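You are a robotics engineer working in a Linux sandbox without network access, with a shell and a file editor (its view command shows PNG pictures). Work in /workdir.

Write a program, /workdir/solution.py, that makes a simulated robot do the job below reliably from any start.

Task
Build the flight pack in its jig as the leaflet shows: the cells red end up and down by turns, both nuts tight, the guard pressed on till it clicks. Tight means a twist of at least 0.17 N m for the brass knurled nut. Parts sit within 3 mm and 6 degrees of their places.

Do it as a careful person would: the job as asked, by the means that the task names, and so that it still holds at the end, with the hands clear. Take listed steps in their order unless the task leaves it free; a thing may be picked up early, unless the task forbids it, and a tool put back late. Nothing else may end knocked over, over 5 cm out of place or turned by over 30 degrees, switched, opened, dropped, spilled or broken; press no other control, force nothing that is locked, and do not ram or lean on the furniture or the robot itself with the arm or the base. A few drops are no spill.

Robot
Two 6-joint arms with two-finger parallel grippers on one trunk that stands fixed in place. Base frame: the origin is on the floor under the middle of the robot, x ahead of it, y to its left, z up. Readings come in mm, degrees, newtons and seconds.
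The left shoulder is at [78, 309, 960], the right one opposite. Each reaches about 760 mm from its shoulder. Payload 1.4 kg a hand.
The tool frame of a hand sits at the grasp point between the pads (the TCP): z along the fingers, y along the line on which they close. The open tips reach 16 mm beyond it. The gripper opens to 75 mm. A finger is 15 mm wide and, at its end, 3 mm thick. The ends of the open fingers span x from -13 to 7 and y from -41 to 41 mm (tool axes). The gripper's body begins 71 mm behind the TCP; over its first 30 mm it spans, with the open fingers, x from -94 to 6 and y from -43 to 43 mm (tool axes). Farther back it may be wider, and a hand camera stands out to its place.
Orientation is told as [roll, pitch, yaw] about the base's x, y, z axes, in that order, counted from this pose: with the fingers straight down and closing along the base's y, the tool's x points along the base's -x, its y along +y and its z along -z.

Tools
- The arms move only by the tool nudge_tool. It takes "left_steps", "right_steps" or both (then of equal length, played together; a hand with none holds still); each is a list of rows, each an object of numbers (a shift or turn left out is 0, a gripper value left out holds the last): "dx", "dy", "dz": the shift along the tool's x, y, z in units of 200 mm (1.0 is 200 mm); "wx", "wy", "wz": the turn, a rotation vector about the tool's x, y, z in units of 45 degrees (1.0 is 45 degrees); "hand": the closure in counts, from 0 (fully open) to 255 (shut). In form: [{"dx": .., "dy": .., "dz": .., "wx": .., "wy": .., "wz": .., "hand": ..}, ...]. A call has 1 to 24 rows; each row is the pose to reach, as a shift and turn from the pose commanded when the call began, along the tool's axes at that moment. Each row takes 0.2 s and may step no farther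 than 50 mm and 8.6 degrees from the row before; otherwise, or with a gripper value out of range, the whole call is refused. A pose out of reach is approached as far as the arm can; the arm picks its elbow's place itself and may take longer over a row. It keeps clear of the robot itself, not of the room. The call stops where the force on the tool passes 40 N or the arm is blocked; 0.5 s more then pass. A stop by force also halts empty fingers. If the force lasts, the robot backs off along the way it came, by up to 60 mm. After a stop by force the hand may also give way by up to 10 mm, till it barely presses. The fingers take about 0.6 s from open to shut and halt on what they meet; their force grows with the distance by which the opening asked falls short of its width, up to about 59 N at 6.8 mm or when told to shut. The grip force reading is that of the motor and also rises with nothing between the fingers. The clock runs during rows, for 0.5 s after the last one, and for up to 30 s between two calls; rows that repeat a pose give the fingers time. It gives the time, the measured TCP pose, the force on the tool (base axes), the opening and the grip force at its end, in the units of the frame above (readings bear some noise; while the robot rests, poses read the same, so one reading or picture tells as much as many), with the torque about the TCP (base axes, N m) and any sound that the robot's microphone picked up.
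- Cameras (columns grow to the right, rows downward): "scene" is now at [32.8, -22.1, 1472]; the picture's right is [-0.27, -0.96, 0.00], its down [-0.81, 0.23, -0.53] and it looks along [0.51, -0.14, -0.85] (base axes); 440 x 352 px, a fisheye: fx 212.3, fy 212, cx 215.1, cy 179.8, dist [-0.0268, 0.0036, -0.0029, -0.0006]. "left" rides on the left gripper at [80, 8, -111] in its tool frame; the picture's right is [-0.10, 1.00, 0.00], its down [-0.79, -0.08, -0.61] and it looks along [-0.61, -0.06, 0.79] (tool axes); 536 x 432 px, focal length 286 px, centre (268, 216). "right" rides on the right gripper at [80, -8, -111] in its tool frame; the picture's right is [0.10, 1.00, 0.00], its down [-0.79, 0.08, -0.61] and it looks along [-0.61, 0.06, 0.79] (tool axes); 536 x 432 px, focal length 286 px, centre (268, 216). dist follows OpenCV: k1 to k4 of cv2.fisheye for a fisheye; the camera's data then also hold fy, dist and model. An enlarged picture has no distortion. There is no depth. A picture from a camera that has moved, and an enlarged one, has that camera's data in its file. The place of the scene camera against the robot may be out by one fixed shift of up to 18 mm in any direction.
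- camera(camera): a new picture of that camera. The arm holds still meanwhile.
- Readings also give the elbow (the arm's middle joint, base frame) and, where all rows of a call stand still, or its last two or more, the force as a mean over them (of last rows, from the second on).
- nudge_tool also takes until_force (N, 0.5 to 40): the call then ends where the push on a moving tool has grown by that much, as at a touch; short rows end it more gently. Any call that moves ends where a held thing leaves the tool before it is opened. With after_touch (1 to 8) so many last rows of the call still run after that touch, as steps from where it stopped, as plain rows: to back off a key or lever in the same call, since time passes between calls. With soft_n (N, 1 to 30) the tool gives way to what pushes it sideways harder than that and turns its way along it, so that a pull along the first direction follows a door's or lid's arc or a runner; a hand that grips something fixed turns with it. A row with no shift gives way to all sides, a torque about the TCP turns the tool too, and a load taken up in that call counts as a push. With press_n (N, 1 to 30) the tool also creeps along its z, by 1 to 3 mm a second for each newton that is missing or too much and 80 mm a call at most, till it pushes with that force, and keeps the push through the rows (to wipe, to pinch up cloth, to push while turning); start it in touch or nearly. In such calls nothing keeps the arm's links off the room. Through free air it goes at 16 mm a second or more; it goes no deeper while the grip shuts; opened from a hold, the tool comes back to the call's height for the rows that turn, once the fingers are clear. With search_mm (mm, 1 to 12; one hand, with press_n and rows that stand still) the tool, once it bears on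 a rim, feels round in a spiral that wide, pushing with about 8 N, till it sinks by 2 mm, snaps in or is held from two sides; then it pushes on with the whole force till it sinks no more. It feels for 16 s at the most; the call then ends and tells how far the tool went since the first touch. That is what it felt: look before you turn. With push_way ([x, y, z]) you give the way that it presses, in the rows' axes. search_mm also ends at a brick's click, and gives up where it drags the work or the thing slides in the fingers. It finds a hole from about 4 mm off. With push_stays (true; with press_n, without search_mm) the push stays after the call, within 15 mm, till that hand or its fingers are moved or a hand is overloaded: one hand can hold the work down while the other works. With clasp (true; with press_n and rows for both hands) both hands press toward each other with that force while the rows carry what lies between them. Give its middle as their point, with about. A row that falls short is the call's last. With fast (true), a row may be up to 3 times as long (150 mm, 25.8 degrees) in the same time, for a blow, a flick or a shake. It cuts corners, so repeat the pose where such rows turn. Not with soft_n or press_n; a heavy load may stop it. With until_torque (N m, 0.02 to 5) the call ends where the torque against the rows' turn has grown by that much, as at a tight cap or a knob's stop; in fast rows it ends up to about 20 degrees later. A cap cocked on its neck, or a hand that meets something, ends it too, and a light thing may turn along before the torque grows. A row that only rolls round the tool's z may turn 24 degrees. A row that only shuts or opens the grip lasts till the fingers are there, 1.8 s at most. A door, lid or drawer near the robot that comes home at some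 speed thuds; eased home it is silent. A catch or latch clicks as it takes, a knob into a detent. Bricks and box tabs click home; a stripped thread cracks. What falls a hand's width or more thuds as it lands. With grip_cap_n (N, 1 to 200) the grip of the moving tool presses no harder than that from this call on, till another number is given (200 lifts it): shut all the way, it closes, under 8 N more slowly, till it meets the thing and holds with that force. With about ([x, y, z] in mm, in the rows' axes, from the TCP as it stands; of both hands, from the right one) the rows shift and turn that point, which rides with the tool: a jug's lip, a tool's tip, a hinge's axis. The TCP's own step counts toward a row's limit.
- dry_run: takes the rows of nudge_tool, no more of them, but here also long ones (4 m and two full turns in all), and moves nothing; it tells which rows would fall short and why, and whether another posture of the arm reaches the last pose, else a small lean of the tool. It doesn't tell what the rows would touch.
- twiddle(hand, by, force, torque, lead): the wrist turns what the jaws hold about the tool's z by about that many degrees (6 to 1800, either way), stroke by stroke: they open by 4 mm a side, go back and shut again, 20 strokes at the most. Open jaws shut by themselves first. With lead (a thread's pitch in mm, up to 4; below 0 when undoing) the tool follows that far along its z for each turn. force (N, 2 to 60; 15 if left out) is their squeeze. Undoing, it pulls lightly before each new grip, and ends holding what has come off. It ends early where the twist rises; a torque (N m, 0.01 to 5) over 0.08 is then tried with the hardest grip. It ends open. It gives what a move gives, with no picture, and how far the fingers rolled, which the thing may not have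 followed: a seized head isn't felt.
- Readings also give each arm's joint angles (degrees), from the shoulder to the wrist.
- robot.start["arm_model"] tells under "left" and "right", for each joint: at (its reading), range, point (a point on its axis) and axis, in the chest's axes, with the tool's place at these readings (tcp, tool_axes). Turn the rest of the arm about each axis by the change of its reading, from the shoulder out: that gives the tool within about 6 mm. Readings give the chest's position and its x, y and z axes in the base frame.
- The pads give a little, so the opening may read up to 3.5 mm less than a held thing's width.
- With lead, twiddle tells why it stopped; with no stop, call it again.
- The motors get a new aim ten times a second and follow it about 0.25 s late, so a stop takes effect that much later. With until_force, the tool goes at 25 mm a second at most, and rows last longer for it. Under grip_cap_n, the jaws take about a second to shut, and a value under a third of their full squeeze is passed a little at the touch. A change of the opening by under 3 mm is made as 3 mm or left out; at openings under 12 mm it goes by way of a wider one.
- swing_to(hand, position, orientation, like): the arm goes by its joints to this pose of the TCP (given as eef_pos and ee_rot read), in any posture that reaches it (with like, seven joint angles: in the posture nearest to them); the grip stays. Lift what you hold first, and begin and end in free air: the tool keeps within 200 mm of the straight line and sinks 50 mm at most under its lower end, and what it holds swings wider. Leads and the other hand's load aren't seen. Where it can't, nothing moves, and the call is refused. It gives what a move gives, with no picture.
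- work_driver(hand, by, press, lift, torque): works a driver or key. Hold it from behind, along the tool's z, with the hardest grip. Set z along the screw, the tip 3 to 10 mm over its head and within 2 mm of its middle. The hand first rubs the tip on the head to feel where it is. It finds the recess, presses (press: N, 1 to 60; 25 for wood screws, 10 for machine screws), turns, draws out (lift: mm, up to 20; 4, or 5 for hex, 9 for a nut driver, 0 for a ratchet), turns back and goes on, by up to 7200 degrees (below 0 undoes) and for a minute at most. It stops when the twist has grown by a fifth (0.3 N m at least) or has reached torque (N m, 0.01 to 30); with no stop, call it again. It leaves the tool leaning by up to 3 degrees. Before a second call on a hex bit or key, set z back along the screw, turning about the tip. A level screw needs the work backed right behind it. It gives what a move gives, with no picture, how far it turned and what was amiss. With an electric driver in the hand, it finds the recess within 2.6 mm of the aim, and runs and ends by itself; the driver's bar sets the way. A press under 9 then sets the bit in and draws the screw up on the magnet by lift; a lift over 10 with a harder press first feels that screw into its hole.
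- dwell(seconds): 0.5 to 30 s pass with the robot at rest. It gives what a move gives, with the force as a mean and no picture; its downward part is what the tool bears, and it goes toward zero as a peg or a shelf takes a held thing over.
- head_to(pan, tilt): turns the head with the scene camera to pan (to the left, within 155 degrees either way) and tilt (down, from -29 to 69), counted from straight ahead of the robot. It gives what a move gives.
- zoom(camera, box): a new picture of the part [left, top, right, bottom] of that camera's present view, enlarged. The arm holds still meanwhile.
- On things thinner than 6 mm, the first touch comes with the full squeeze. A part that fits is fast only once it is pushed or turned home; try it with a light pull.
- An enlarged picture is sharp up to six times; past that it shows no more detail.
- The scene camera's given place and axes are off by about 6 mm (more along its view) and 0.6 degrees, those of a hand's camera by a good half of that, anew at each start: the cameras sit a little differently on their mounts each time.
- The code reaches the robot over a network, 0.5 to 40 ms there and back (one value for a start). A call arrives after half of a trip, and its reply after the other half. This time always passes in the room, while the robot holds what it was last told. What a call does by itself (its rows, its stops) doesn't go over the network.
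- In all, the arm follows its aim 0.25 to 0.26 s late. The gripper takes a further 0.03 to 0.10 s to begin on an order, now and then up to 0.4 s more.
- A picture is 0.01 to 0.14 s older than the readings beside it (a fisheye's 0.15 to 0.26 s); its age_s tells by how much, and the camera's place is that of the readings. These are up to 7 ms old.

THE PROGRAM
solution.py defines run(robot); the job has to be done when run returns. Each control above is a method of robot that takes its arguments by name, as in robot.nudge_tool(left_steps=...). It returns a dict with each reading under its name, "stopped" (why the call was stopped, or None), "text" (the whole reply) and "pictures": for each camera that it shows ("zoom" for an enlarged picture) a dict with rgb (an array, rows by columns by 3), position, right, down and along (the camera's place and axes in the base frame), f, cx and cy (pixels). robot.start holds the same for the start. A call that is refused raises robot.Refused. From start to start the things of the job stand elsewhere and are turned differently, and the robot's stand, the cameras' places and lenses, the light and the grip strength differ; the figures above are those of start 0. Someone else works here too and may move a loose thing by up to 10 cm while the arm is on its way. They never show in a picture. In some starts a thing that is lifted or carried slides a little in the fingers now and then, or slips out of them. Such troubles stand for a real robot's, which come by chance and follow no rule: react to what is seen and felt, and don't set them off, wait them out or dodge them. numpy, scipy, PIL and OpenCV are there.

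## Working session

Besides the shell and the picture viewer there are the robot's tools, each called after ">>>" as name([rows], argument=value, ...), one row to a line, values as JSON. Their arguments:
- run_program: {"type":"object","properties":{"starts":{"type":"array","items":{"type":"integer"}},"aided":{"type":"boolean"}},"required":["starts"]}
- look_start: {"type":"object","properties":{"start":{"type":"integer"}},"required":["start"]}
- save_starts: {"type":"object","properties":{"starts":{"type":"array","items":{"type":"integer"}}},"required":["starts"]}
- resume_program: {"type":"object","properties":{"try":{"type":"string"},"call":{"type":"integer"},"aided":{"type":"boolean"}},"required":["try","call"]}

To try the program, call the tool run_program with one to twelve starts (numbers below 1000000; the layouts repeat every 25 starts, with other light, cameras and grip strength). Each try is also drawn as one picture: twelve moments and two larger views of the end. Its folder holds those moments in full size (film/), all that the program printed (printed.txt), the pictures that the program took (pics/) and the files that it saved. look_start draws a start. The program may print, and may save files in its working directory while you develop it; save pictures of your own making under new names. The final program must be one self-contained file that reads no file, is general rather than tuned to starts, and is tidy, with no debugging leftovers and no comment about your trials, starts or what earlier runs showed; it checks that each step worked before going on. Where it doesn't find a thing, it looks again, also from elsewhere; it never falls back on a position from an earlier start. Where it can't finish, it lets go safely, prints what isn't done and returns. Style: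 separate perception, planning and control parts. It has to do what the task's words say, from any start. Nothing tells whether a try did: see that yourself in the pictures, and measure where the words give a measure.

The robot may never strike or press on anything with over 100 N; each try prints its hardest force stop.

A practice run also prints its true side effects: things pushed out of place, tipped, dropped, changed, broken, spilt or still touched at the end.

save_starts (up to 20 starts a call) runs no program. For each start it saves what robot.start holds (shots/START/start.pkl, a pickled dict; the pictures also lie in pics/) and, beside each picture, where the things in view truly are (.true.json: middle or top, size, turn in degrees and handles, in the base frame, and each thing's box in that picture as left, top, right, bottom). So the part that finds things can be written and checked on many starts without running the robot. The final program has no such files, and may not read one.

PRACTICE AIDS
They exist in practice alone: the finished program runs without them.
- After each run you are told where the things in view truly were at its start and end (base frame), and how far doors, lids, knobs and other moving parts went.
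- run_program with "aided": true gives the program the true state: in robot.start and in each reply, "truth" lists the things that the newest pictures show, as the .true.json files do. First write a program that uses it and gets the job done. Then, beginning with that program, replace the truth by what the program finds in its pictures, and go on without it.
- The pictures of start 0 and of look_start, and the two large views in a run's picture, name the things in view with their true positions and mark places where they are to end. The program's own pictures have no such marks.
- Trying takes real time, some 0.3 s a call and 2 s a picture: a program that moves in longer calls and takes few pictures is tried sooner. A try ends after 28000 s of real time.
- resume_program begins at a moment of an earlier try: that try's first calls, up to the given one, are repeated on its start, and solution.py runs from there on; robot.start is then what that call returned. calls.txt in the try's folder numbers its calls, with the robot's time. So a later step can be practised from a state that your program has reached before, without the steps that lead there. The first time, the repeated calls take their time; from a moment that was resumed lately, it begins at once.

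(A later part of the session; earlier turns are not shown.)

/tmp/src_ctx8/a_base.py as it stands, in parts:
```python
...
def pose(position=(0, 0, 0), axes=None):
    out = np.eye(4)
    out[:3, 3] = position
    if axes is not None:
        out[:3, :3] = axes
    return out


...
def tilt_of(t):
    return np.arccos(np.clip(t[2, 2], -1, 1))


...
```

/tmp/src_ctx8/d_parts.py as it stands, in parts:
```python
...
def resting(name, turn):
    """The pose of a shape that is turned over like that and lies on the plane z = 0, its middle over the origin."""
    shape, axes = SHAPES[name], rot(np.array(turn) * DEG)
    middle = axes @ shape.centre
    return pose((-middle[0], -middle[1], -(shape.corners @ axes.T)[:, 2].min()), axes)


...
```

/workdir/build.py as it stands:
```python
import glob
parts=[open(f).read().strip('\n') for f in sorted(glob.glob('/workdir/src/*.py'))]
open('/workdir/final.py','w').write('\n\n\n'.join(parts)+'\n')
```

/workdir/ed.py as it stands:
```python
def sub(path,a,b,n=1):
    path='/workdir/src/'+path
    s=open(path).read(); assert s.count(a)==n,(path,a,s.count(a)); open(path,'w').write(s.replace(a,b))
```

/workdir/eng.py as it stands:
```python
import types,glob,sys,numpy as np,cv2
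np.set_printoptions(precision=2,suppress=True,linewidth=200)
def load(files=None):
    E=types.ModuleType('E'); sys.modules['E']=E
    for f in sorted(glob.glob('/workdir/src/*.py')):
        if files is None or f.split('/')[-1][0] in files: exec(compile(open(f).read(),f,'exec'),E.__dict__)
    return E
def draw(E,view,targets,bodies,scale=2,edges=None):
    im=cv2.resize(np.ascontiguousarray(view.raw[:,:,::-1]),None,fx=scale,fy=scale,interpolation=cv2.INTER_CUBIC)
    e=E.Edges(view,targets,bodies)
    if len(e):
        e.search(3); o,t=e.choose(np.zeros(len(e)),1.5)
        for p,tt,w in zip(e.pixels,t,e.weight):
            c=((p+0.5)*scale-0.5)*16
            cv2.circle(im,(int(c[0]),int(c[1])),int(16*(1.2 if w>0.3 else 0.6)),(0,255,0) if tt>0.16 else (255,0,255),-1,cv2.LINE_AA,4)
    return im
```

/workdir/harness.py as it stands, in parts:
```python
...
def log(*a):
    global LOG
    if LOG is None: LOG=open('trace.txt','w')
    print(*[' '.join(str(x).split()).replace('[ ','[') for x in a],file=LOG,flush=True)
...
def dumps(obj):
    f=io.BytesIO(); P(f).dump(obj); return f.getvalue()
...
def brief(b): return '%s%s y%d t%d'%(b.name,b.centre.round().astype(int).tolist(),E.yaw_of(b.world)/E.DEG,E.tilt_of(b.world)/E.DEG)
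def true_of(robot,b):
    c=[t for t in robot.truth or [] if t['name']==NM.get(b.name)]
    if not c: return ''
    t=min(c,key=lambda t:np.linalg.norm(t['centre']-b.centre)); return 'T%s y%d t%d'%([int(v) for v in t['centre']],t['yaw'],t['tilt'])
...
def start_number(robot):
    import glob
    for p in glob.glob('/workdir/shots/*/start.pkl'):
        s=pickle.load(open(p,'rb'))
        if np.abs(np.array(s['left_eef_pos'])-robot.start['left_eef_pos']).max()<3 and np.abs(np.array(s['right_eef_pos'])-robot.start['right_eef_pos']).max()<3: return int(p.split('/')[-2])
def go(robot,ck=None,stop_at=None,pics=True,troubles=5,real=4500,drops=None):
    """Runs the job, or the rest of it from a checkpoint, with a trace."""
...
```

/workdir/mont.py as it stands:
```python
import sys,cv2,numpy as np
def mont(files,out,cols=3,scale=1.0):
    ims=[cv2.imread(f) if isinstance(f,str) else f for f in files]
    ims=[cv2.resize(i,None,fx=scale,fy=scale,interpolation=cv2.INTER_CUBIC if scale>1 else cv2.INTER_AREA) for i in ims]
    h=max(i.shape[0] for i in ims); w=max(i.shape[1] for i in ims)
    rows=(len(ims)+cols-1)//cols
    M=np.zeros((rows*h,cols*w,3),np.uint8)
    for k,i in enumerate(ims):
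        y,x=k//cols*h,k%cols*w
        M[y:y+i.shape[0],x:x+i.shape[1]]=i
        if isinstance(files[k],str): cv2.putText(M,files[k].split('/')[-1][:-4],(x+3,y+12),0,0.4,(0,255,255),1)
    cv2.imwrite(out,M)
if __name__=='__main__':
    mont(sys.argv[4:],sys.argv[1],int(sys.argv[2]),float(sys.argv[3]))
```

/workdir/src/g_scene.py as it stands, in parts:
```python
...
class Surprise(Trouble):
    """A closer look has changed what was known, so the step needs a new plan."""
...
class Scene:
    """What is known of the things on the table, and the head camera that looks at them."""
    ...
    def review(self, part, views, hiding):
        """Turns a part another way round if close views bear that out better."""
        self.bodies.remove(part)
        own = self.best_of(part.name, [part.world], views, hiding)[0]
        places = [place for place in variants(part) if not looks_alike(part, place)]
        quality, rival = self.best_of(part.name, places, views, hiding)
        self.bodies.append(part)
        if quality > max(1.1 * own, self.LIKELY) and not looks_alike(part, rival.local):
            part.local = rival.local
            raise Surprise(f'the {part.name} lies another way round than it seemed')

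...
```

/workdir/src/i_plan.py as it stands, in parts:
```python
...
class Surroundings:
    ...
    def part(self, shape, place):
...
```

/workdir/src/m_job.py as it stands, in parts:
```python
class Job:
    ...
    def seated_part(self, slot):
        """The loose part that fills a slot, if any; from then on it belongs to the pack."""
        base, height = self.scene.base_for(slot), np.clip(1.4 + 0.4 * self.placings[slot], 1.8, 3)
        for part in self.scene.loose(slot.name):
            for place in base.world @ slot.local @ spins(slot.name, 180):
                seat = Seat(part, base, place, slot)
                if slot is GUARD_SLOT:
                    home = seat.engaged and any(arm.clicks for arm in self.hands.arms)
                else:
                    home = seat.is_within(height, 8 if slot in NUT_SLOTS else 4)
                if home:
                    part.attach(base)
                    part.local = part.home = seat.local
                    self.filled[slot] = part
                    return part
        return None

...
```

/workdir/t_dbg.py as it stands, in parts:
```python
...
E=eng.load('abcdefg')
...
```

View /tmp/o.jpg

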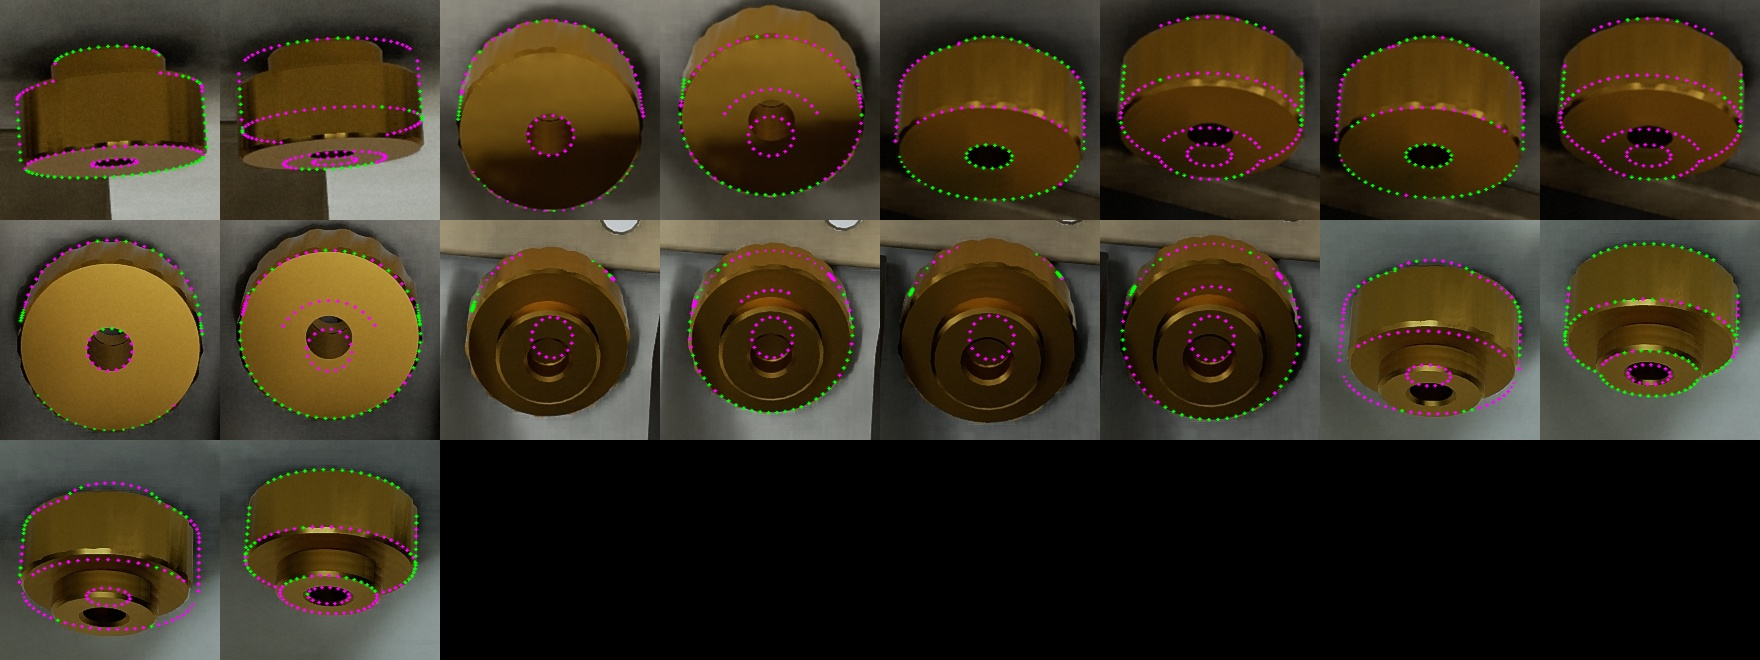

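```bash
cd /workdir; python3 - <<'E'
from ed import sub
sub('g_scene.py','quality > max(1.1 * own, self.LIKELY)','quality > max(1.35 * own, 0.15)')
sub('g_scene.py','if close views bear that out better.','if close views bear that out much better.')
sub('m_job.py','''                if home:
''','''                if home and slot in NUT_SLOTS and seat.height < -0.6 * THREAD_LENGTH:
                    part.local = seat.world @ pose(-UP * THREAD_LENGTH) @ resting('nut', OVER)
                    raise Surprise('the nut has slid past the thread, so it is upside down')
                if home:
''')
E
sed -n 1,60p /tmp/route_b.txt | tail -18; cat >> harness.py <<'E'
_trace=trace
def trace(robot,pics=True):
    _trace(robot,pics)
    old_review,old_best=E.Scene.review,E.Scene.best_of
    def review(self,part,views,hiding):
        res=[]
        def bo(s,*a,**k):
            r=old_best(s,*a,**k); res.append('%.2f t%d'%(r[0],E.tilt_of(r[1].world)/E.DEG) if r[1] else '-'); return r
        E.Scene.best_of=bo
        if part.name in('nut','guard'): open('revi%04d.pkl'%robot.n,'wb').write(zlib.compress(dumps((self,part,views,hiding)),1))
        try: return old_review(self,part,views,hiding)
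        finally: E.Scene.best_of=old_best; log('review',robot.n,brief(part),res,true_of(robot,part))
    E.Scene.review=review
E
cp /tmp/scene6.pkl /tmp/scene6_old.pkl; (python3 t_scene.py 0 1 2 3 4 5 6 7 8 9 > /tmp/sa.txt 2>&1 & python3 t_scene.py 10 11 12 13 14 15 16 17 18 19 > /tmp/sb.txt 2>&1; wait); cat /tmp/sa.txt /tmp/sb.txt
```

```text
   cover [ 669.0 -184.0] -39 PULL r 10.2 (l35 y16 rm15 op0) [-70.0  13.5] ang 30 2.4s
   cover [ 661.0 -203.0] -9 VIA [ 431.0 -157.0] r 10.1 (l30 y-8 rm14 op18) (l29 y104 rm22 op18) x-29 1.6s
   legs 16 flights 36 rows 641, plan 11s, min j2 -12 strokes [('right', 120, 40), ('left', 140, 25)] 20s
start 16 [489.0 114.0]
     tight with cell 3
   board [431.0 -39.0] -176 VIA [387.0  49.0] r 5.2 (l-3 y4 rm17 op18) (l0 y108 rm17 op18) x26 2.5s
   cover [ 595.0 -157.0] -33 -> l 7.3 (l40 y-33 rm12 op18) (l39 y-90 rm28 op18) x-72 0.0s
   legs 14 flights 30 rows 595, plan 10s, min j2 -12 strokes [('left', 170, 0), ('left', 170, 15)] 16s
start 17 [499.0 100.0]
   board [490.0 -51.0] 89 VIA [360.0  17.0] r 7.2 (l15 y89 rm14 op18) (l14 y80 rm28 op18) x25 3.2s
   spacer [ 418.0 -136.0] 91 VIA [410.0 504.0] l 7.2 (l27 y-89 rm22 op18) (l30 y-29 rm42 op18) x59 5.9s
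     tight with cell 3
   legs 15 flights 33 rows 755, plan 11s, min j2 -7 strokes [('left', 170, 0), ('left', 145, 25)] 24s
start 18 [556.0 -41.0]
   cell [509.0 247.0] 90 -> l 7.9 (l-34 y-120 rm21 op18) (l-34 y89 rm5 op18) x0 0.6s
   cell [565.0 194.0] 90 VIA [473.0  90.0] l 9.1 (l-15 y99 rm15 op18) (l-15 y-125 rm23 op18) x0 5.6s
   cell [565.0 246.0] 90 VIA [409.0 -60.0] l 5.7 (l19 y0 rm21 op18) (l20 y-12 rm21 op18) x0 2.2s
   cover [ 617.0 -263.0] -69 PULL r 15.1 (l35 y0 rm14 op0) [52.0 13.5] ang 45 2.5s
0 28.0s 16 front -195 off [-1.58 -2.74  0.52] [('shell', [4.1, -2.1, -0.0], 1, 0), ('board', [3.1, -0.3, -0.8], 1, 0), ('cover', [4.4, 0.3, -0.7], 0, 0)]
1 18.9s 16 front -192 off [ 3.39 -6.21  0.52] [('cell', [0.2, 51.0, 0.0], 0, 180), ('guard', [0.5, -0.3, -0.5], 3, 0)]
2 21.0s 16 front -192 off [-6.46 -1.74  0.52] []
3 18.3s 16 front -192 off [ -3.88 -10.14   0.53] [('shell', [-4.2, 0.7, -0.0], 0, 0), ('spacer', [-2.9, 0.6, -0.6], 0, 0), ('cover', [-3.9, -0.9, -0.7], 0, 0)]
4 20.6s 16 front -192 off [-4.5   3.81  0.52] []
5 18.6s 16 front -195 off [11.02  0.67  0.52] [('cell', [-0.5, -52.6, 0.0], 0, -180), ('board', [-4.5, 0.4, -0.8], -1, 0), ('spacer', [-6.7, 0.6, -0.6], 0, 0), ('cover', [-7.1, -1.7, -0.7], -1, 0)]
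6 18.3s 15 front -192 off [-4.37 -5.51  0.52] [('board', [6.3, -4.0, -10.8], -1, 0)]
7 20.5s 16 front -192 off [-3.45 -0.71  0.52] [('guard', [-0.3, 0.3, -0.5], 2, 0)]
8 21.0s 16 front -192 off [-8.07  2.33  0.52] [('shell', [2.8, 0.9, -0.0], 0, 0), ('board', [2.6, 0.6, -2.0], 0, 0), ('cover', [3.1, 1.7, -0.7], 0, 0)]
9 21.6s 16 front -192 off [-12.13   3.7    0.52] [('shell', [2.9, -0.8, -0.0], 0, 0), ('board', [3.0, 2.2, -0.5], 1, -2), ('spacer', [3.3, -0.4, -0.6], 0, 0), ('cover', [3.1, 1.7, -0.7], 1, 0)]
10 27.6s 16 front -195 off [ -4.08 -10.72   0.52] [('shell', [-7.7, 1.9, -0.0], -1, 0), ('board', [-8.0, -2.0, -1.1], -2, 1), ('spacer', [-7.2, 0.3, -0.6], -1, 0), ('cover', [-9.1, -1.7, -0.7], 179, 0), ('guard', [2.4, 2.5, -0.5], -1, 0)]
11 22.5s 16 front -192 off [-4.84 -4.56  0.52] []
12 20.3s 16 front -192 off [ 1.83 -0.39  0.52] [('shell', [-2.7, 0.0, -0.0], 0, 0), ('board', [-2.7, -1.2, -2.2], 0, 0), ('cover', [-3.5, -0.3, -0.7], 0, 0)]
13 22.0s 16 front -192 off [-2.83  9.4   0.52] [('board', [3.2, 0.5, -1.5], 0, 2)]
14 20.5s 16 front -192 off [-3.08  6.89  0.53] []
15 19.6s 16 front -192 off [-11.31  10.26   0.52] [('board', [3.3, -0.3, -2.3], 1, -1), ('cover', [2.5, 0.5, -0.7], 0, 0)]
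16 23.0s 16 front -192 off [0.12 7.49 0.52] []
17 23.4s 16 front -195 off [11.09 -5.02  0.53] [('shell', [-6.8, 0.1, -0.0], -1, 0), ('board', [-4.7, -1.1, -0.9], -1, 0), ('spacer', [-13.2, 2.7, 13.3], 1, 3), ('cover', [-6.4, -2.9, -0.7], -1, 0)]
18 18.1s 16 front -192 off [-4.28 -5.52  0.52] [('board', [0.5, -0.2, -2.6], -1, 1)]
19 21.4s 16 front -192 off [-13.87   1.28   0.52] [('board', [2.3, 0.5, -2.4], 0, -3)]
```

```bash
cd /workdir; cat > solution.py <<'E'
import sys; sys.path.insert(0,'/workdir')
from harness import *
DROPS={1:dict(cell=[None,0.5,None,None,0.85],guard=[0.5]),8:dict(shell=[0.5],board=[None,0.6]),13:dict(spacer=[0.5],cell=[0.3]),14:dict(cover=[0.7],cell=[None,None,0.7])}
def run(robot): go(robot,troubles=10,real=4400,drops=DROPS.get(start_number(robot)))
E
python3 build.py; python3 -c "import final"; tail -8 /tmp/route_b.txt
```

```text
   cover [ 581.0 -262.0] -114 VIA [ 479.0 -263.0] r 9.2 (l30 y66 rm13 op18) (l30 y93 rm28 op18) x-45 2.4s
   guard [448.0 290.0] 64 -> l 7.3 (l45 y-25 rm35 op17) (l44 y0 rm11 op17) x0 0.0s
   legs 17 flights 40 rows 847, plan 15s, min j2 -12 strokes [('left', 125, 45), ('right', 135, 30)] 32s
start 19 [513.0   1.0]
   board [ 465.0 -117.0] 18 VIA [ 389.0 -394.0] r 6.4 (l1 y108 rm22 op18) (l0 y2 rm36 op18) x26 2.4s
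   cell [520.0 237.0] 90 -> l 7.5 (l34 y70 rm24 op18) (l35 y-69 rm17 op18) x0 0.6s
   cover [ 593.0 -279.0] 71 VIA [ 405.0 -125.0] r 9.1 (l20 y70 rm7 op18) (l19 y-64 rm23 op18) x0 3.9s
   legs 15 flights 35 rows 706, plan 16s, min j2 -7 strokes [('left', 155, 15), ('right', 150, 15)] 29s
```

>>> run_program(starts=[1,8,13,14], aided=true)

```text
start 1: the program ran to its end; ended at 1871 s after 1342 calls; force stops 0; side effects: none; picture: runs/042_start1/film.png
truly, at the start (base frame, mm): cell shell middle [388.0, -329.0, 786.0], turned -90.0 degrees; lithium cell middle [478.0, 164.0, 776.0], turned -90.0 degrees; lithium cell middle [478.0, 216.0, 776.0], turned -90.0 degrees; lithium cell middle [534.0, 113.0, 776.0], turned -90.0 degrees; lithium cell middle [534.0, 216.0, 776.0], turned -90.0 degrees; lithium cell middle [478.0, 112.0, 776.0], turned -90.0 degrees; orange spacer frame middle [456.0, -311.0, 745.0], turned -90.0 degrees; green contact board middle [623.0, -288.0, 750.0], turned -31.0 degrees; blue pack cover middle [398.0, -81.0, 745.0], turned -68.0 degrees; brass knurled nut middle [428.0, 72.0, 746.0], turned 86.0 degrees; brass knurled nut middle [413.0, 194.0, 746.0], turned -107.0 degrees; red connector guard middle [446.0, 288.0, 747.0], turned -82.0 degrees
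truly, at the end (base frame, mm): cell shell middle [526.0, -71.0, 792.0], turned -90.0 degrees; lithium cell middle [526.0, -39.0, 782.0], turned -110.0 degrees; lithium cell middle [526.0, -60.0, 782.0], turned -60.0 degrees; lithium cell middle [526.0, -17.0, 782.0], turned -70.0 degrees; orange spacer frame middle [526.0, -70.0, 806.0], turned -90.0 degrees; green contact board middle [526.0, -70.0, 825.0], turned -90.0 degrees; blue pack cover middle [526.0, -70.0, 822.0], turned -90.0 degrees; brass knurled nut middle [526.0, 4.0, 833.0], turned 46.0 degrees; red connector guard middle [478.0, 166.0, 754.0], turned -36.0 degrees
cell: dropped on purpose
cell: dropped on purpose
board: no clear way for the arm
board: no clear way for the arm
board: no clear way for the arm
board: no clear way for the arm
board: no clear way for the arm
board: no clear way for the arm
guard: dropped on purpose
guard: no way to move the guard
guard: no way to move the guard
aborted

start 8: the program ran to its end; ended at 1185 s after 485 calls; force stops 0; side effects: none; picture: runs/042_start8/film.png
truly, at the start (base frame, mm): cell shell middle [414.0, -160.0, 786.0], turned -80.0 degrees; lithium cell middle [478.0, 376.0, 776.0], turned -90.0 degrees; lithium cell middle [478.0, 428.0, 776.0], turned -90.0 degrees; lithium cell middle [534.0, 324.0, 776.0], turned -90.0 degrees; lithium cell middle [534.0, 428.0, 776.0], turned -90.0 degrees; lithium cell middle [478.0, 324.0, 776.0], turned -90.0 degrees; lithium cell middle [534.0, 376.0, 776.0], turned -90.0 degrees; orange spacer frame middle [457.0, -19.0, 745.0], turned -90.0 degrees; green contact board middle [419.0, 66.0, 758.0], turned 147.0 degrees; blue pack cover middle [633.0, -166.0, 745.0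], turned 23.0 degrees; brass knurled nut middle [442.0, 181.0, 746.0], turned 58.0 degrees; brass knurled nut middle [429.0, 250.0, 746.0], turned -98.0 degrees
truly, at the end (base frame, mm): cell shell middle [520.0, -22.0, 757.0], turned -87.0 degrees; lithium cell middle [478.0, 376.0, 776.0], turned -90.0 degrees; lithium cell middle [478.0, 428.0, 776.0], turned -90.0 degrees; lithium cell middle [534.0, 324.0, 776.0], turned -90.0 degrees; lithium cell middle [534.0, 428.0, 776.0], turned -90.0 degrees; lithium cell middle [478.0, 324.0, 776.0], turned -90.0 degrees; lithium cell middle [534.0, 376.0, 776.0], turned -90.0 degrees; orange spacer frame middle [446.0, -110.0, 745.0], turned -78.0 degrees; green contact board middle [389.0, 80.0, 750.0], turned 97.0 degrees; blue pack cover middle [633.0, -166.0, 745.0], turned 23.0 degrees; red connector guard middle [449.0, 457.0, 747.0], turned -123.0 degrees
shell: dropped on purpose
shell: the shell is not where it should be
shell: the shell is not where it should be
shell: the shell is not where it should be
shell: the shell is not where it should be
shell: the shell is not where it should be
shell: the shell is not where it should be
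shell: the shell is not where it should be
shell: the shell is not where it should be
shell: the shell is not where it should be
shell: the shell is not where it should be
aborted

start 13: the program ran to its end; ended at 2280 s after 1622 calls; force stops 0; side effects: none; picture: runs/042_start13/film.png
truly, at the start (base frame, mm): cell shell middle [445.0, -193.0, 786.0], turned -86.0 degrees; lithium cell middle [513.0, 200.0, 776.0], turned -90.0 degrees; lithium cell middle [513.0, 252.0, 776.0], turned -90.0 degrees; lithium cell middle [569.0, 148.0, 776.0], turned -90.0 degrees; lithium cell middle [569.0, 252.0, 776.0], turned -90.0 degrees; lithium cell middle [513.0, 148.0, 776.0], turned -90.0 degrees; lithium cell middle [569.0, 200.0, 776.0], turned -90.0 degrees; orange spacer frame middle [520.0, -272.0, 745.0], turned -87.0 degrees; green contact board middle [625.0, -293.0, 758.0], turned 0.0 degrees; blue pack cover middle [663.0, -318.0, 745.0], turned 56.0 degrees; red connector guard middle [550.0, 305.0, 747.0], turned -94.0 degrees
truly, at the end (base frame, mm): cell shell middle [561.0, -36.0, 792.0], turned -90.0 degrees; lithium cell middle [561.0, -25.0, 782.0], turned -30.0 degrees; lithium cell middle [561.0, -3.0, 782.0], turned -79.0 degrees; lithium cell middle [561.0, 18.0, 782.0], turned 130.0 degrees; lithium cell middle [561.0, -46.0, 782.0], turned -160.0 degrees; lithium cell middle [561.0, -68.0, 782.0], turned -149.0 degrees; lithium cell middle [561.0, -89.0, 782.0], turned -40.0 degrees; orange spacer frame middle [561.0, -36.0, 806.0], turned 90.0 degrees; green contact board middle [561.0, -36.0, 825.0], turned -90.0 degrees; blue pack cover middle [561.0, -36.0, 822.0], turned -90.0 degrees; brass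 knurled nut middle [560.0, 39.0, 833.0], turned 82.0 degrees; brass knurled nut middle [561.0, -111.0, 833.0], turned 121.0 degrees; red connector guard middle [561.0, -62.0, 835.0], turned 90.0 degrees
cell: dropped on purpose
spacer: dropped on purpose
The flight pack is built.
calls 1622 t 2279.4 real 3908

start 14: the program ran to its end; ended at 876 s after 722 calls; force stops 0; side effects: none; picture: runs/042_start14/film.png
truly, at the start (base frame, mm): cell shell middle [444.0, -327.0, 786.0], turned -66.0 degrees; lithium cell middle [513.0, 200.0, 776.0], turned -90.0 degrees; lithium cell middle [513.0, 252.0, 776.0], turned -90.0 degrees; lithium cell middle [569.0, 148.0, 776.0], turned -90.0 degrees; lithium cell middle [569.0, 252.0, 776.0], turned -90.0 degrees; lithium cell middle [513.0, 148.0, 776.0], turned -90.0 degrees; lithium cell middle [569.0, 200.0, 776.0], turned -90.0 degrees; orange spacer frame middle [468.0, -144.0, 745.0], turned -65.0 degrees; green contact board middle [624.0, -347.0, 759.0], turned -27.0 degrees; blue pack cover middle [607.0, -278.0, 745.0], turned -100.0 degrees; red connector guard middle [475.0, 373.0, 747.0], turned -122.0 degrees
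truly, at the end (base frame, mm): cell shell middle [561.0, -36.0, 792.0], turned -90.0 degrees; lithium cell middle [561.0, -4.0, 782.0], turned 120.0 degrees; lithium cell middle [696.0, -47.0, 749.0], turned 167.0 degrees; lithium cell middle [562.0, 18.0, 782.0], turned -80.0 degrees; lithium cell middle [561.0, -46.0, 782.0], turned -43.0 degrees; orange spacer frame middle [468.0, -144.0, 745.0], turned -65.0 degrees; green contact board middle [624.0, -347.0, 759.0], turned -27.0 degrees; blue pack cover middle [607.0, -278.0, 745.0], turned -100.0 degrees; brass knurled nut middle [483.0, 55.0, 746.0], turned -75.0 degrees; brass knurled nut middle [431.0, 28.0, 746.0], turned -92.0 degrees; red connector guard middle [475.0, 373.0, 747.0], turned -122.0 degrees
cell: dropped on purpose
cell: no way to move the cell
cell: no way to move the cell
cell: no way to move the cell
cell: no way to move the cell
cell: no way to move the cell
cell: no way to move the cell
cell: no way to move the cell
cell: no way to move the cell
cell: no way to move the cell
cell: no way to move the cell
aborted
```

```bash
cd /workdir; ls; wc -l src/*.py; cat solution.py; cat harness.py
```

```text
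__pycache__
ba.py
build.py
cal1.py
cal2.pkl
cal2.py
dev.py
dump_true.py
ed.py
eng.py
final.py
fing1.py
fing2.py
harness.py
kin.py
models.py
mont.py
ortho.py
pics
plot.py
runs
shots
solution.py
src
start0
stiff.py
t_dbg.py
t_find.py
t_hull.py
t_id.py
t_id2.py
t_plan.py
t_route.py
t_scene.py
verb
   143 src/a_base.py
   191 src/b_shapes.py
    10 src/c_colours.py
   111 src/d_parts.py
   293 src/e_fit.py
   142 src/f_find.py
   283 src/g_scene.py
    96 src/g_track.py
    97 src/h_kin.py
   532 src/i_plan.py
   279 src/k_arm.py
   325 src/l_hands.py
   147 src/m_job.py
  2649 total
import sys; sys.path.insert(0,'/workdir')
from harness import *
DROPS={1:dict(cell=[None,0.5,None,None,0.85],guard=[0.5]),8:dict(shell=[0.5],board=[None,0.6]),13:dict(spacer=[0.5],cell=[0.3]),14:dict(cover=[0.7],cell=[None,None,0.7])}
def run(robot): go(robot,troubles=10,real=4400,drops=DROPS.get(start_number(robot)))
import sys,time,pickle,copyreg,io,zlib,traceback,numpy as np,cv2
sys.path.insert(0,'/workdir')
import eng
from mont import mont
T0=time.time(); E=eng.load(); D=np.repeat([1,E.DEG],3)
np.set_printoptions(precision=1,suppress=True,linewidth=250,floatmode='fixed',sign='-')
LOG=None
def log(*a):
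    global LOG
    if LOG is None: LOG=open('trace.txt','w')
    print(*[' '.join(str(x).split()).replace('[ ','[') for x in a],file=LOG,flush=True)
NM=dict(cell='lithium cell',shell='cell shell',spacer='orange spacer frame',board='green contact board',cover='blue pack cover',nut='brass knurled nut',guard='red connector guard',jig='jig')
class Robot:
    def __init__(s,robot,base=0): s.r=robot; s.n=base; s.start=robot.start; s.Refused=robot.Refused; s.last=robot.start; s.truth=robot.start.get('truth'); s.keep=None; s.t=robot.start.get('time_s',0); s.hist=[]
    def __getattr__(s,n):
        def f(**k):
            r=getattr(s.r,n)(**k); s.n+=1; s.t=r.get('time_s',s.t)
            if r.get('stopped') or 'heard' in r.get('text',''): log('!!',s.n,n,str(r.get('stopped'))[:110],[l for l in r['text'].split('\n') if 'heard' in l],r.get('left_width'),r.get('right_width'))
            if r.get('truth'): s.truth=r['truth']
            if n not in('camera','zoom'):
                with open('moves.pkl','ab') as f: pickle.dump((s.n,n,k,{a:b for a,b in r.items() if a not in('pictures','truth')},s.__dict__.pop('note',None)),f)
            if s.keep is not None: s.keep.append(r)
            return r
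        return f
class P(pickle.Pickler):
    def persistent_id(s,o):
        if isinstance(o,Robot): return ('robot',)
        for k,v in E.SHAPES.items():
            if o is v: return ('shape',k)
        for k,v in enumerate(E.SLOTS):
            if o is v: return ('slot',k)
class U(pickle.Unpickler):
    def persistent_load(s,p): return s.robot if p[0]=='robot' else E.SHAPES[p[1]] if p[0]=='shape' else E.SLOTS[p[1]]
def dumps(obj):
    f=io.BytesIO(); P(f).dump(obj); return f.getvalue()
def loads(b,robot):
    u=U(io.BytesIO(b)); u.robot=robot; return u.load()
def save(robot,obj): open(f'ck_{robot.n:04d}.pkl','wb').write(zlib.compress(dumps(obj),1))
def load(path,robot): return loads(zlib.decompress(open(path,'rb').read()),robot)
def show(fit,name,scale=1):
    ims=[eng.draw(E,v,fit.targets,fit.bodies,scale) for v in fit.views]; mont(ims,name+'.jpg',len(ims))
def tw(a,b): return E.displacement(a,b)/D
class Replay:
    Refused=KeyError
    def __init__(s,replies): s.replies=list(replies)
    def __getattr__(s,n): return lambda **k: s.replies.pop(0)
def reload(path):
    blob,replies,truth=pickle.loads(zlib.decompress(open(path,'rb').read()))
    return loads(blob,Replay(replies))+(truth,)
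def brief(b): return '%s%s y%d t%d'%(b.name,b.centre.round().astype(int).tolist(),E.yaw_of(b.world)/E.DEG,E.tilt_of(b.world)/E.DEG)
def true_of(robot,b):
    c=[t for t in robot.truth or [] if t['name']==NM.get(b.name)]
    if not c: return ''
    t=min(c,key=lambda t:np.linalg.norm(t['centre']-b.centre)); return 'T%s y%d t%d'%([int(v) for v in t['centre']],t['yaw'],t['tilt'])
def desc(t):
    f=lambda T,o:'(l%d y%d rm%d op%d)'%(np.degrees(np.arcsin(-T[2,0])),np.degrees(np.arctan2(-T[0,1],T[1,1])),np.degrees(t.arm.kin.solve(T)[1]),o)
    if isinstance(t,E.Pull): return 'PULL %s %.1f %s %s ang %d'%(t.arm.side[0],t.cost,f(t.tools()[0],0),t.contact,round(t.angle/E.DEG))
    return '%s %s %.1f %s %s x%d'%('->' if t.slot else 'VIA %s'%(t.place[:2,3].round(),),t.arm.side[0],t.cost,f(t.source.place@t.hold,t.take_opening-t.width),f(t.place@t.hold,t.leave_opening-t.width),E.apply(t.hold,E.TIP)[0])
def trace(robot,pics=True):
    note_commands(robot)
    def wrap(cls,name,after=None,dump=None,before=None):
        old=getattr(cls,name)
        def f(self,*a,**k):
            n=robot.n; ctx=before(self,*a,**k) if before else None
            if dump: blob=dumps((self,a,k)); outer=robot.keep; robot.keep=[]
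            r=err=None
            try: r=old(self,*a,**k)
            except Exception as e: err=e; raise
            finally:
                if dump:
                    if err or dump(self,r,*a,**k): open('%s%04d.pkl'%(name[:4],robot.n),'wb').write(zlib.compress(pickle.dumps((blob,robot.keep,robot.truth)),1))
                    robot.keep=None if outer is None else outer+robot.keep
                if err: log(f'{name} [{n}-{robot.n}] RAISED',repr(err)[:100])
            if after: log(f'{name} [{n}-{robot.n} t{robot.t:.0f}]',*(after(self,r,ctx,*a,**k) if before else after(self,r,*a,**k)))
            return r
        setattr(cls,name,f)
    def obs(self,fit,ctx,arm,part,*a,**k):
        if pics: show(fit,'o%04d'%robot.n)
        marks=[(*fit.support(b),b.name) for b in fit.targets[1:]]; marks=[m for m in marks if m[1]>40]
        return (part.name,'sup %.2f/%d'%fit.support(part),'tool',tw(ctx[0],arm.tool.world),'part',E.twist_between(ctx[1],part.local)/D,'worst %.2f/%d %s'%min(marks) if marks else '')
    wrap(E.Tracker,'observe',obs,lambda self,fit,arm,part,*a,**k:fit.support(part)[0]<0.5,lambda self,arm,part,*a,**k:(arm.tool.world,part.local))
    tot=lambda fit:'%.2f/%d'%(lambda s:(s[0]@s[1]/s[1].sum(),s[1].sum()))(np.array([fit.support(b) for b in fit.targets]).T)
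    wrap(E.Tracker,'place_camera',lambda self,fit,ctx,arm:(tot(fit),E.twist_between(ctx,arm.camera.local)/D),before=lambda self,arm:arm.camera.local)
    wrap(E.Tracker,'place_hand',lambda self,fit,arm:(tot(fit),tw(arm.read,arm.tool.world)),lambda *a:False)
    wrap(E.Tracker,'locate',lambda self,r,arm,part:(brief(part),true_of(robot,part)))
    wrap(E.Scene,'take_stock',lambda self,r,*a:(len(self.bodies),[brief(b) for b in self.loose() if b.name!='cell' or not b.lies_on(self.rack)],'\nTRUTH',[(t['name'].split()[-1],[int(v) for v in t['centre']],int(t['yaw']),int(t['tilt'])) for t in robot.truth or []]))
    wrap(E.Job,'regroup',None,None)
    old_stock=E.Scene.take_stock
    sm=lambda self,r,arm,seat,*a,**k:(r if r is not None else '',seat.miss(seat.part.world)/D,'F',np.array(arm.reading('contact_force')))
    for n in('bring','swing','lower','engage','slide_home','press_till_click'): wrap(E.Hands,n,sm)
    wrap(E.Hands,'align',lambda self,r,arm,seat,*a,**k:(seat.landing(arm)[0],'h %.1f'%(seat.height-seat.entry)))
    wrap(E.Hands,'grasp',lambda self,r,plan:(plan.part.name,'w',plan.arm.opening,'miss',E.twist_between(plan.hold,E.inverse(plan.part.local))/D))
    for n in('rock','put_down','pull','back_off','look_round'): wrap(E.Hands,n,lambda *a:())
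    wrap(E.Hands,'wind',lambda self,r,st,watch:('%d/%d'%(r[0]/E.DEG,st.span/E.DEG),type(r[1]).__name__,'h %.2f'%(st.nut.home[2,3]-E.COVER_TOP),'back',tw(st.tool(0),st.arm.tool.world)[:3],true_of(robot,st.nut)))
    wrap(E.Hands,'screw',lambda self,r,nut,**k:('%d'%(r/E.DEG),'h %.2f'%(nut.home[2,3]-E.COVER_TOP)))
    wrap(E.Planner,'next_move',lambda self,r,slot:(brief(r.part),desc(r),'real %d'%(time.time()-T0)))
    old_fill,old_regroup=E.Job.fill,E.Job.regroup
    def fill(self,slot): save(robot,self); log('== fill',slot.name,E.SLOTS.index(slot),'ck',robot.n); return old_fill(self,slot)
    E.Job.fill=fill
    old_over=E.Scene.overview
    def stock(self,chart,slot=None):
        blob=dumps((self,chart.views,slot)); outer=robot.keep; robot.keep=[]
        try: return old_stock(self,chart,slot)
        finally: open('stock%04d.pkl'%robot.n,'wb').write(zlib.compress(pickle.dumps((blob,robot.keep,robot.truth)),1)); robot.keep=outer
    E.Scene.take_stock=stock
class Abort(BaseException): pass
def inject(drops):
    """Opens the fingers part way along chosen carries: drops = {name: [fraction or None for each carry]}."""
    old_travel,old_nudge=E.Arm.travel,E.Arm.nudge; left=[None]
    def travel(self,route,opening=None):
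        todo=drops.get(self.held.name) if self.held is not None else None
        f=todo.pop(0) if todo else None
        left[0]=None if f is None else int(f*(E.row_marks(np.array([self.q,*route]))[-1]+4))
        try: return old_travel(self,route,opening)
        finally: left[0]=None
    def nudge(self,rows,**k):
        if left[0] is not None:
            if left[0]<len(rows):
                n=left[0]; left[0]=None; rows=[dict(r) for r in rows[:n+2]]
                for r in rows[n:]: r['hand']=E.closure(self.opening+14)
                old_nudge(self,rows,**k); self.grip(0); self.command,self.adrift=self.read,True
                log('## DROP',self.held.name,'from',self.held.centre); raise E.Slip('dropped on purpose')
            left[0]-=len(rows)
        return old_nudge(self,rows,**k)
    E.Arm.travel,E.Arm.nudge=travel,nudge
def start_number(robot):
    import glob
    for p in glob.glob('/workdir/shots/*/start.pkl'):
        s=pickle.load(open(p,'rb'))
        if np.abs(np.array(s['left_eef_pos'])-robot.start['left_eef_pos']).max()<3 and np.abs(np.array(s['right_eef_pos'])-robot.start['right_eef_pos']).max()<3: return int(p.split('/')[-2])
def go(robot,ck=None,stop_at=None,pics=True,troubles=5,real=4500,drops=None):
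    """Runs the job, or the rest of it from a checkpoint, with a trace."""
    base=int(ck[-8:-4]) if ck else 0
    robot=Robot(robot,base); trace(robot,pics)
    if drops: inject(drops)
    J=load(ck,robot) if ck else E.Job(robot)
    if ck: J.prepare=lambda:None
    old=E.Job.insist
    def insist(self,slot,step):
        if slot is stop_at: raise E.Trouble('end of the test')
        if ck and slot in self.filled and step.__name__=='fill': return self.filled[slot]
        return old(self,slot,step)
    E.Job.insist=insist
    seen=[]
    def say(*a):
        print(*a); log('## PRINT',*a); seen.append(a)
        if len(seen)>troubles and not fin: raise Abort
    fin=[]; E.print=say
    old_nudge=E.Arm.nudge
    def nudge(self,rows,**k):
        if time.time()-T0>real and not fin: raise Abort
        return old_nudge(self,rows,**k)
    E.Arm.nudge=nudge
    if ck: del J.prepare; E.Job.prepare=lambda self:None
    try:
        try: J.build()
        except (E.Trouble,robot.Refused) as t: print('Stopped:',t)
        except Abort: print('aborted'); save(robot,J); return
        fin.append(1); J.finish()
    except Exception: log(traceback.format_exc()); raise
    robot.camera(camera='scene'); log('end',robot.n,robot.t,'real',time.time()-T0); print('calls',robot.n,'t',robot.t,'real %d'%(time.time()-T0))

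def moves(path):
    out=[]
    with open(path,'rb') as f:
        try:
            while 1: out.append(pickle.load(f))
        except EOFError: return out
def note_commands(robot):
    old=E.Arm.nudge
    def nudge(self,rows,**k):
        robot.note=(self.side,self.command,self.lags.copy()); return old(self,rows,**k)
    E.Arm.nudge=nudge
_trace=trace
def trace(robot,pics=True):
    _trace(robot,pics)
    old_review,old_best=E.Scene.review,E.Scene.best_of
    def review(self,part,views,hiding):
        res=[]
        def bo(s,*a,**k):
            r=old_best(s,*a,**k); res.append('%.2f t%d'%(r[0],E.tilt_of(r[1].world)/E.DEG) if r[1] else '-'); return r
        E.Scene.best_of=bo
        if part.name in('nut','guard'): open('revi%04d.pkl'%robot.n,'wb').write(zlib.compress(dumps((self,part,views,hiding)),1))
        try: return old_review(self,part,views,hiding)
        finally: E.Scene.best_of=old_best; log('review',robot.n,brief(part),res,true_of(robot,part))
    E.Scene.review=review
```

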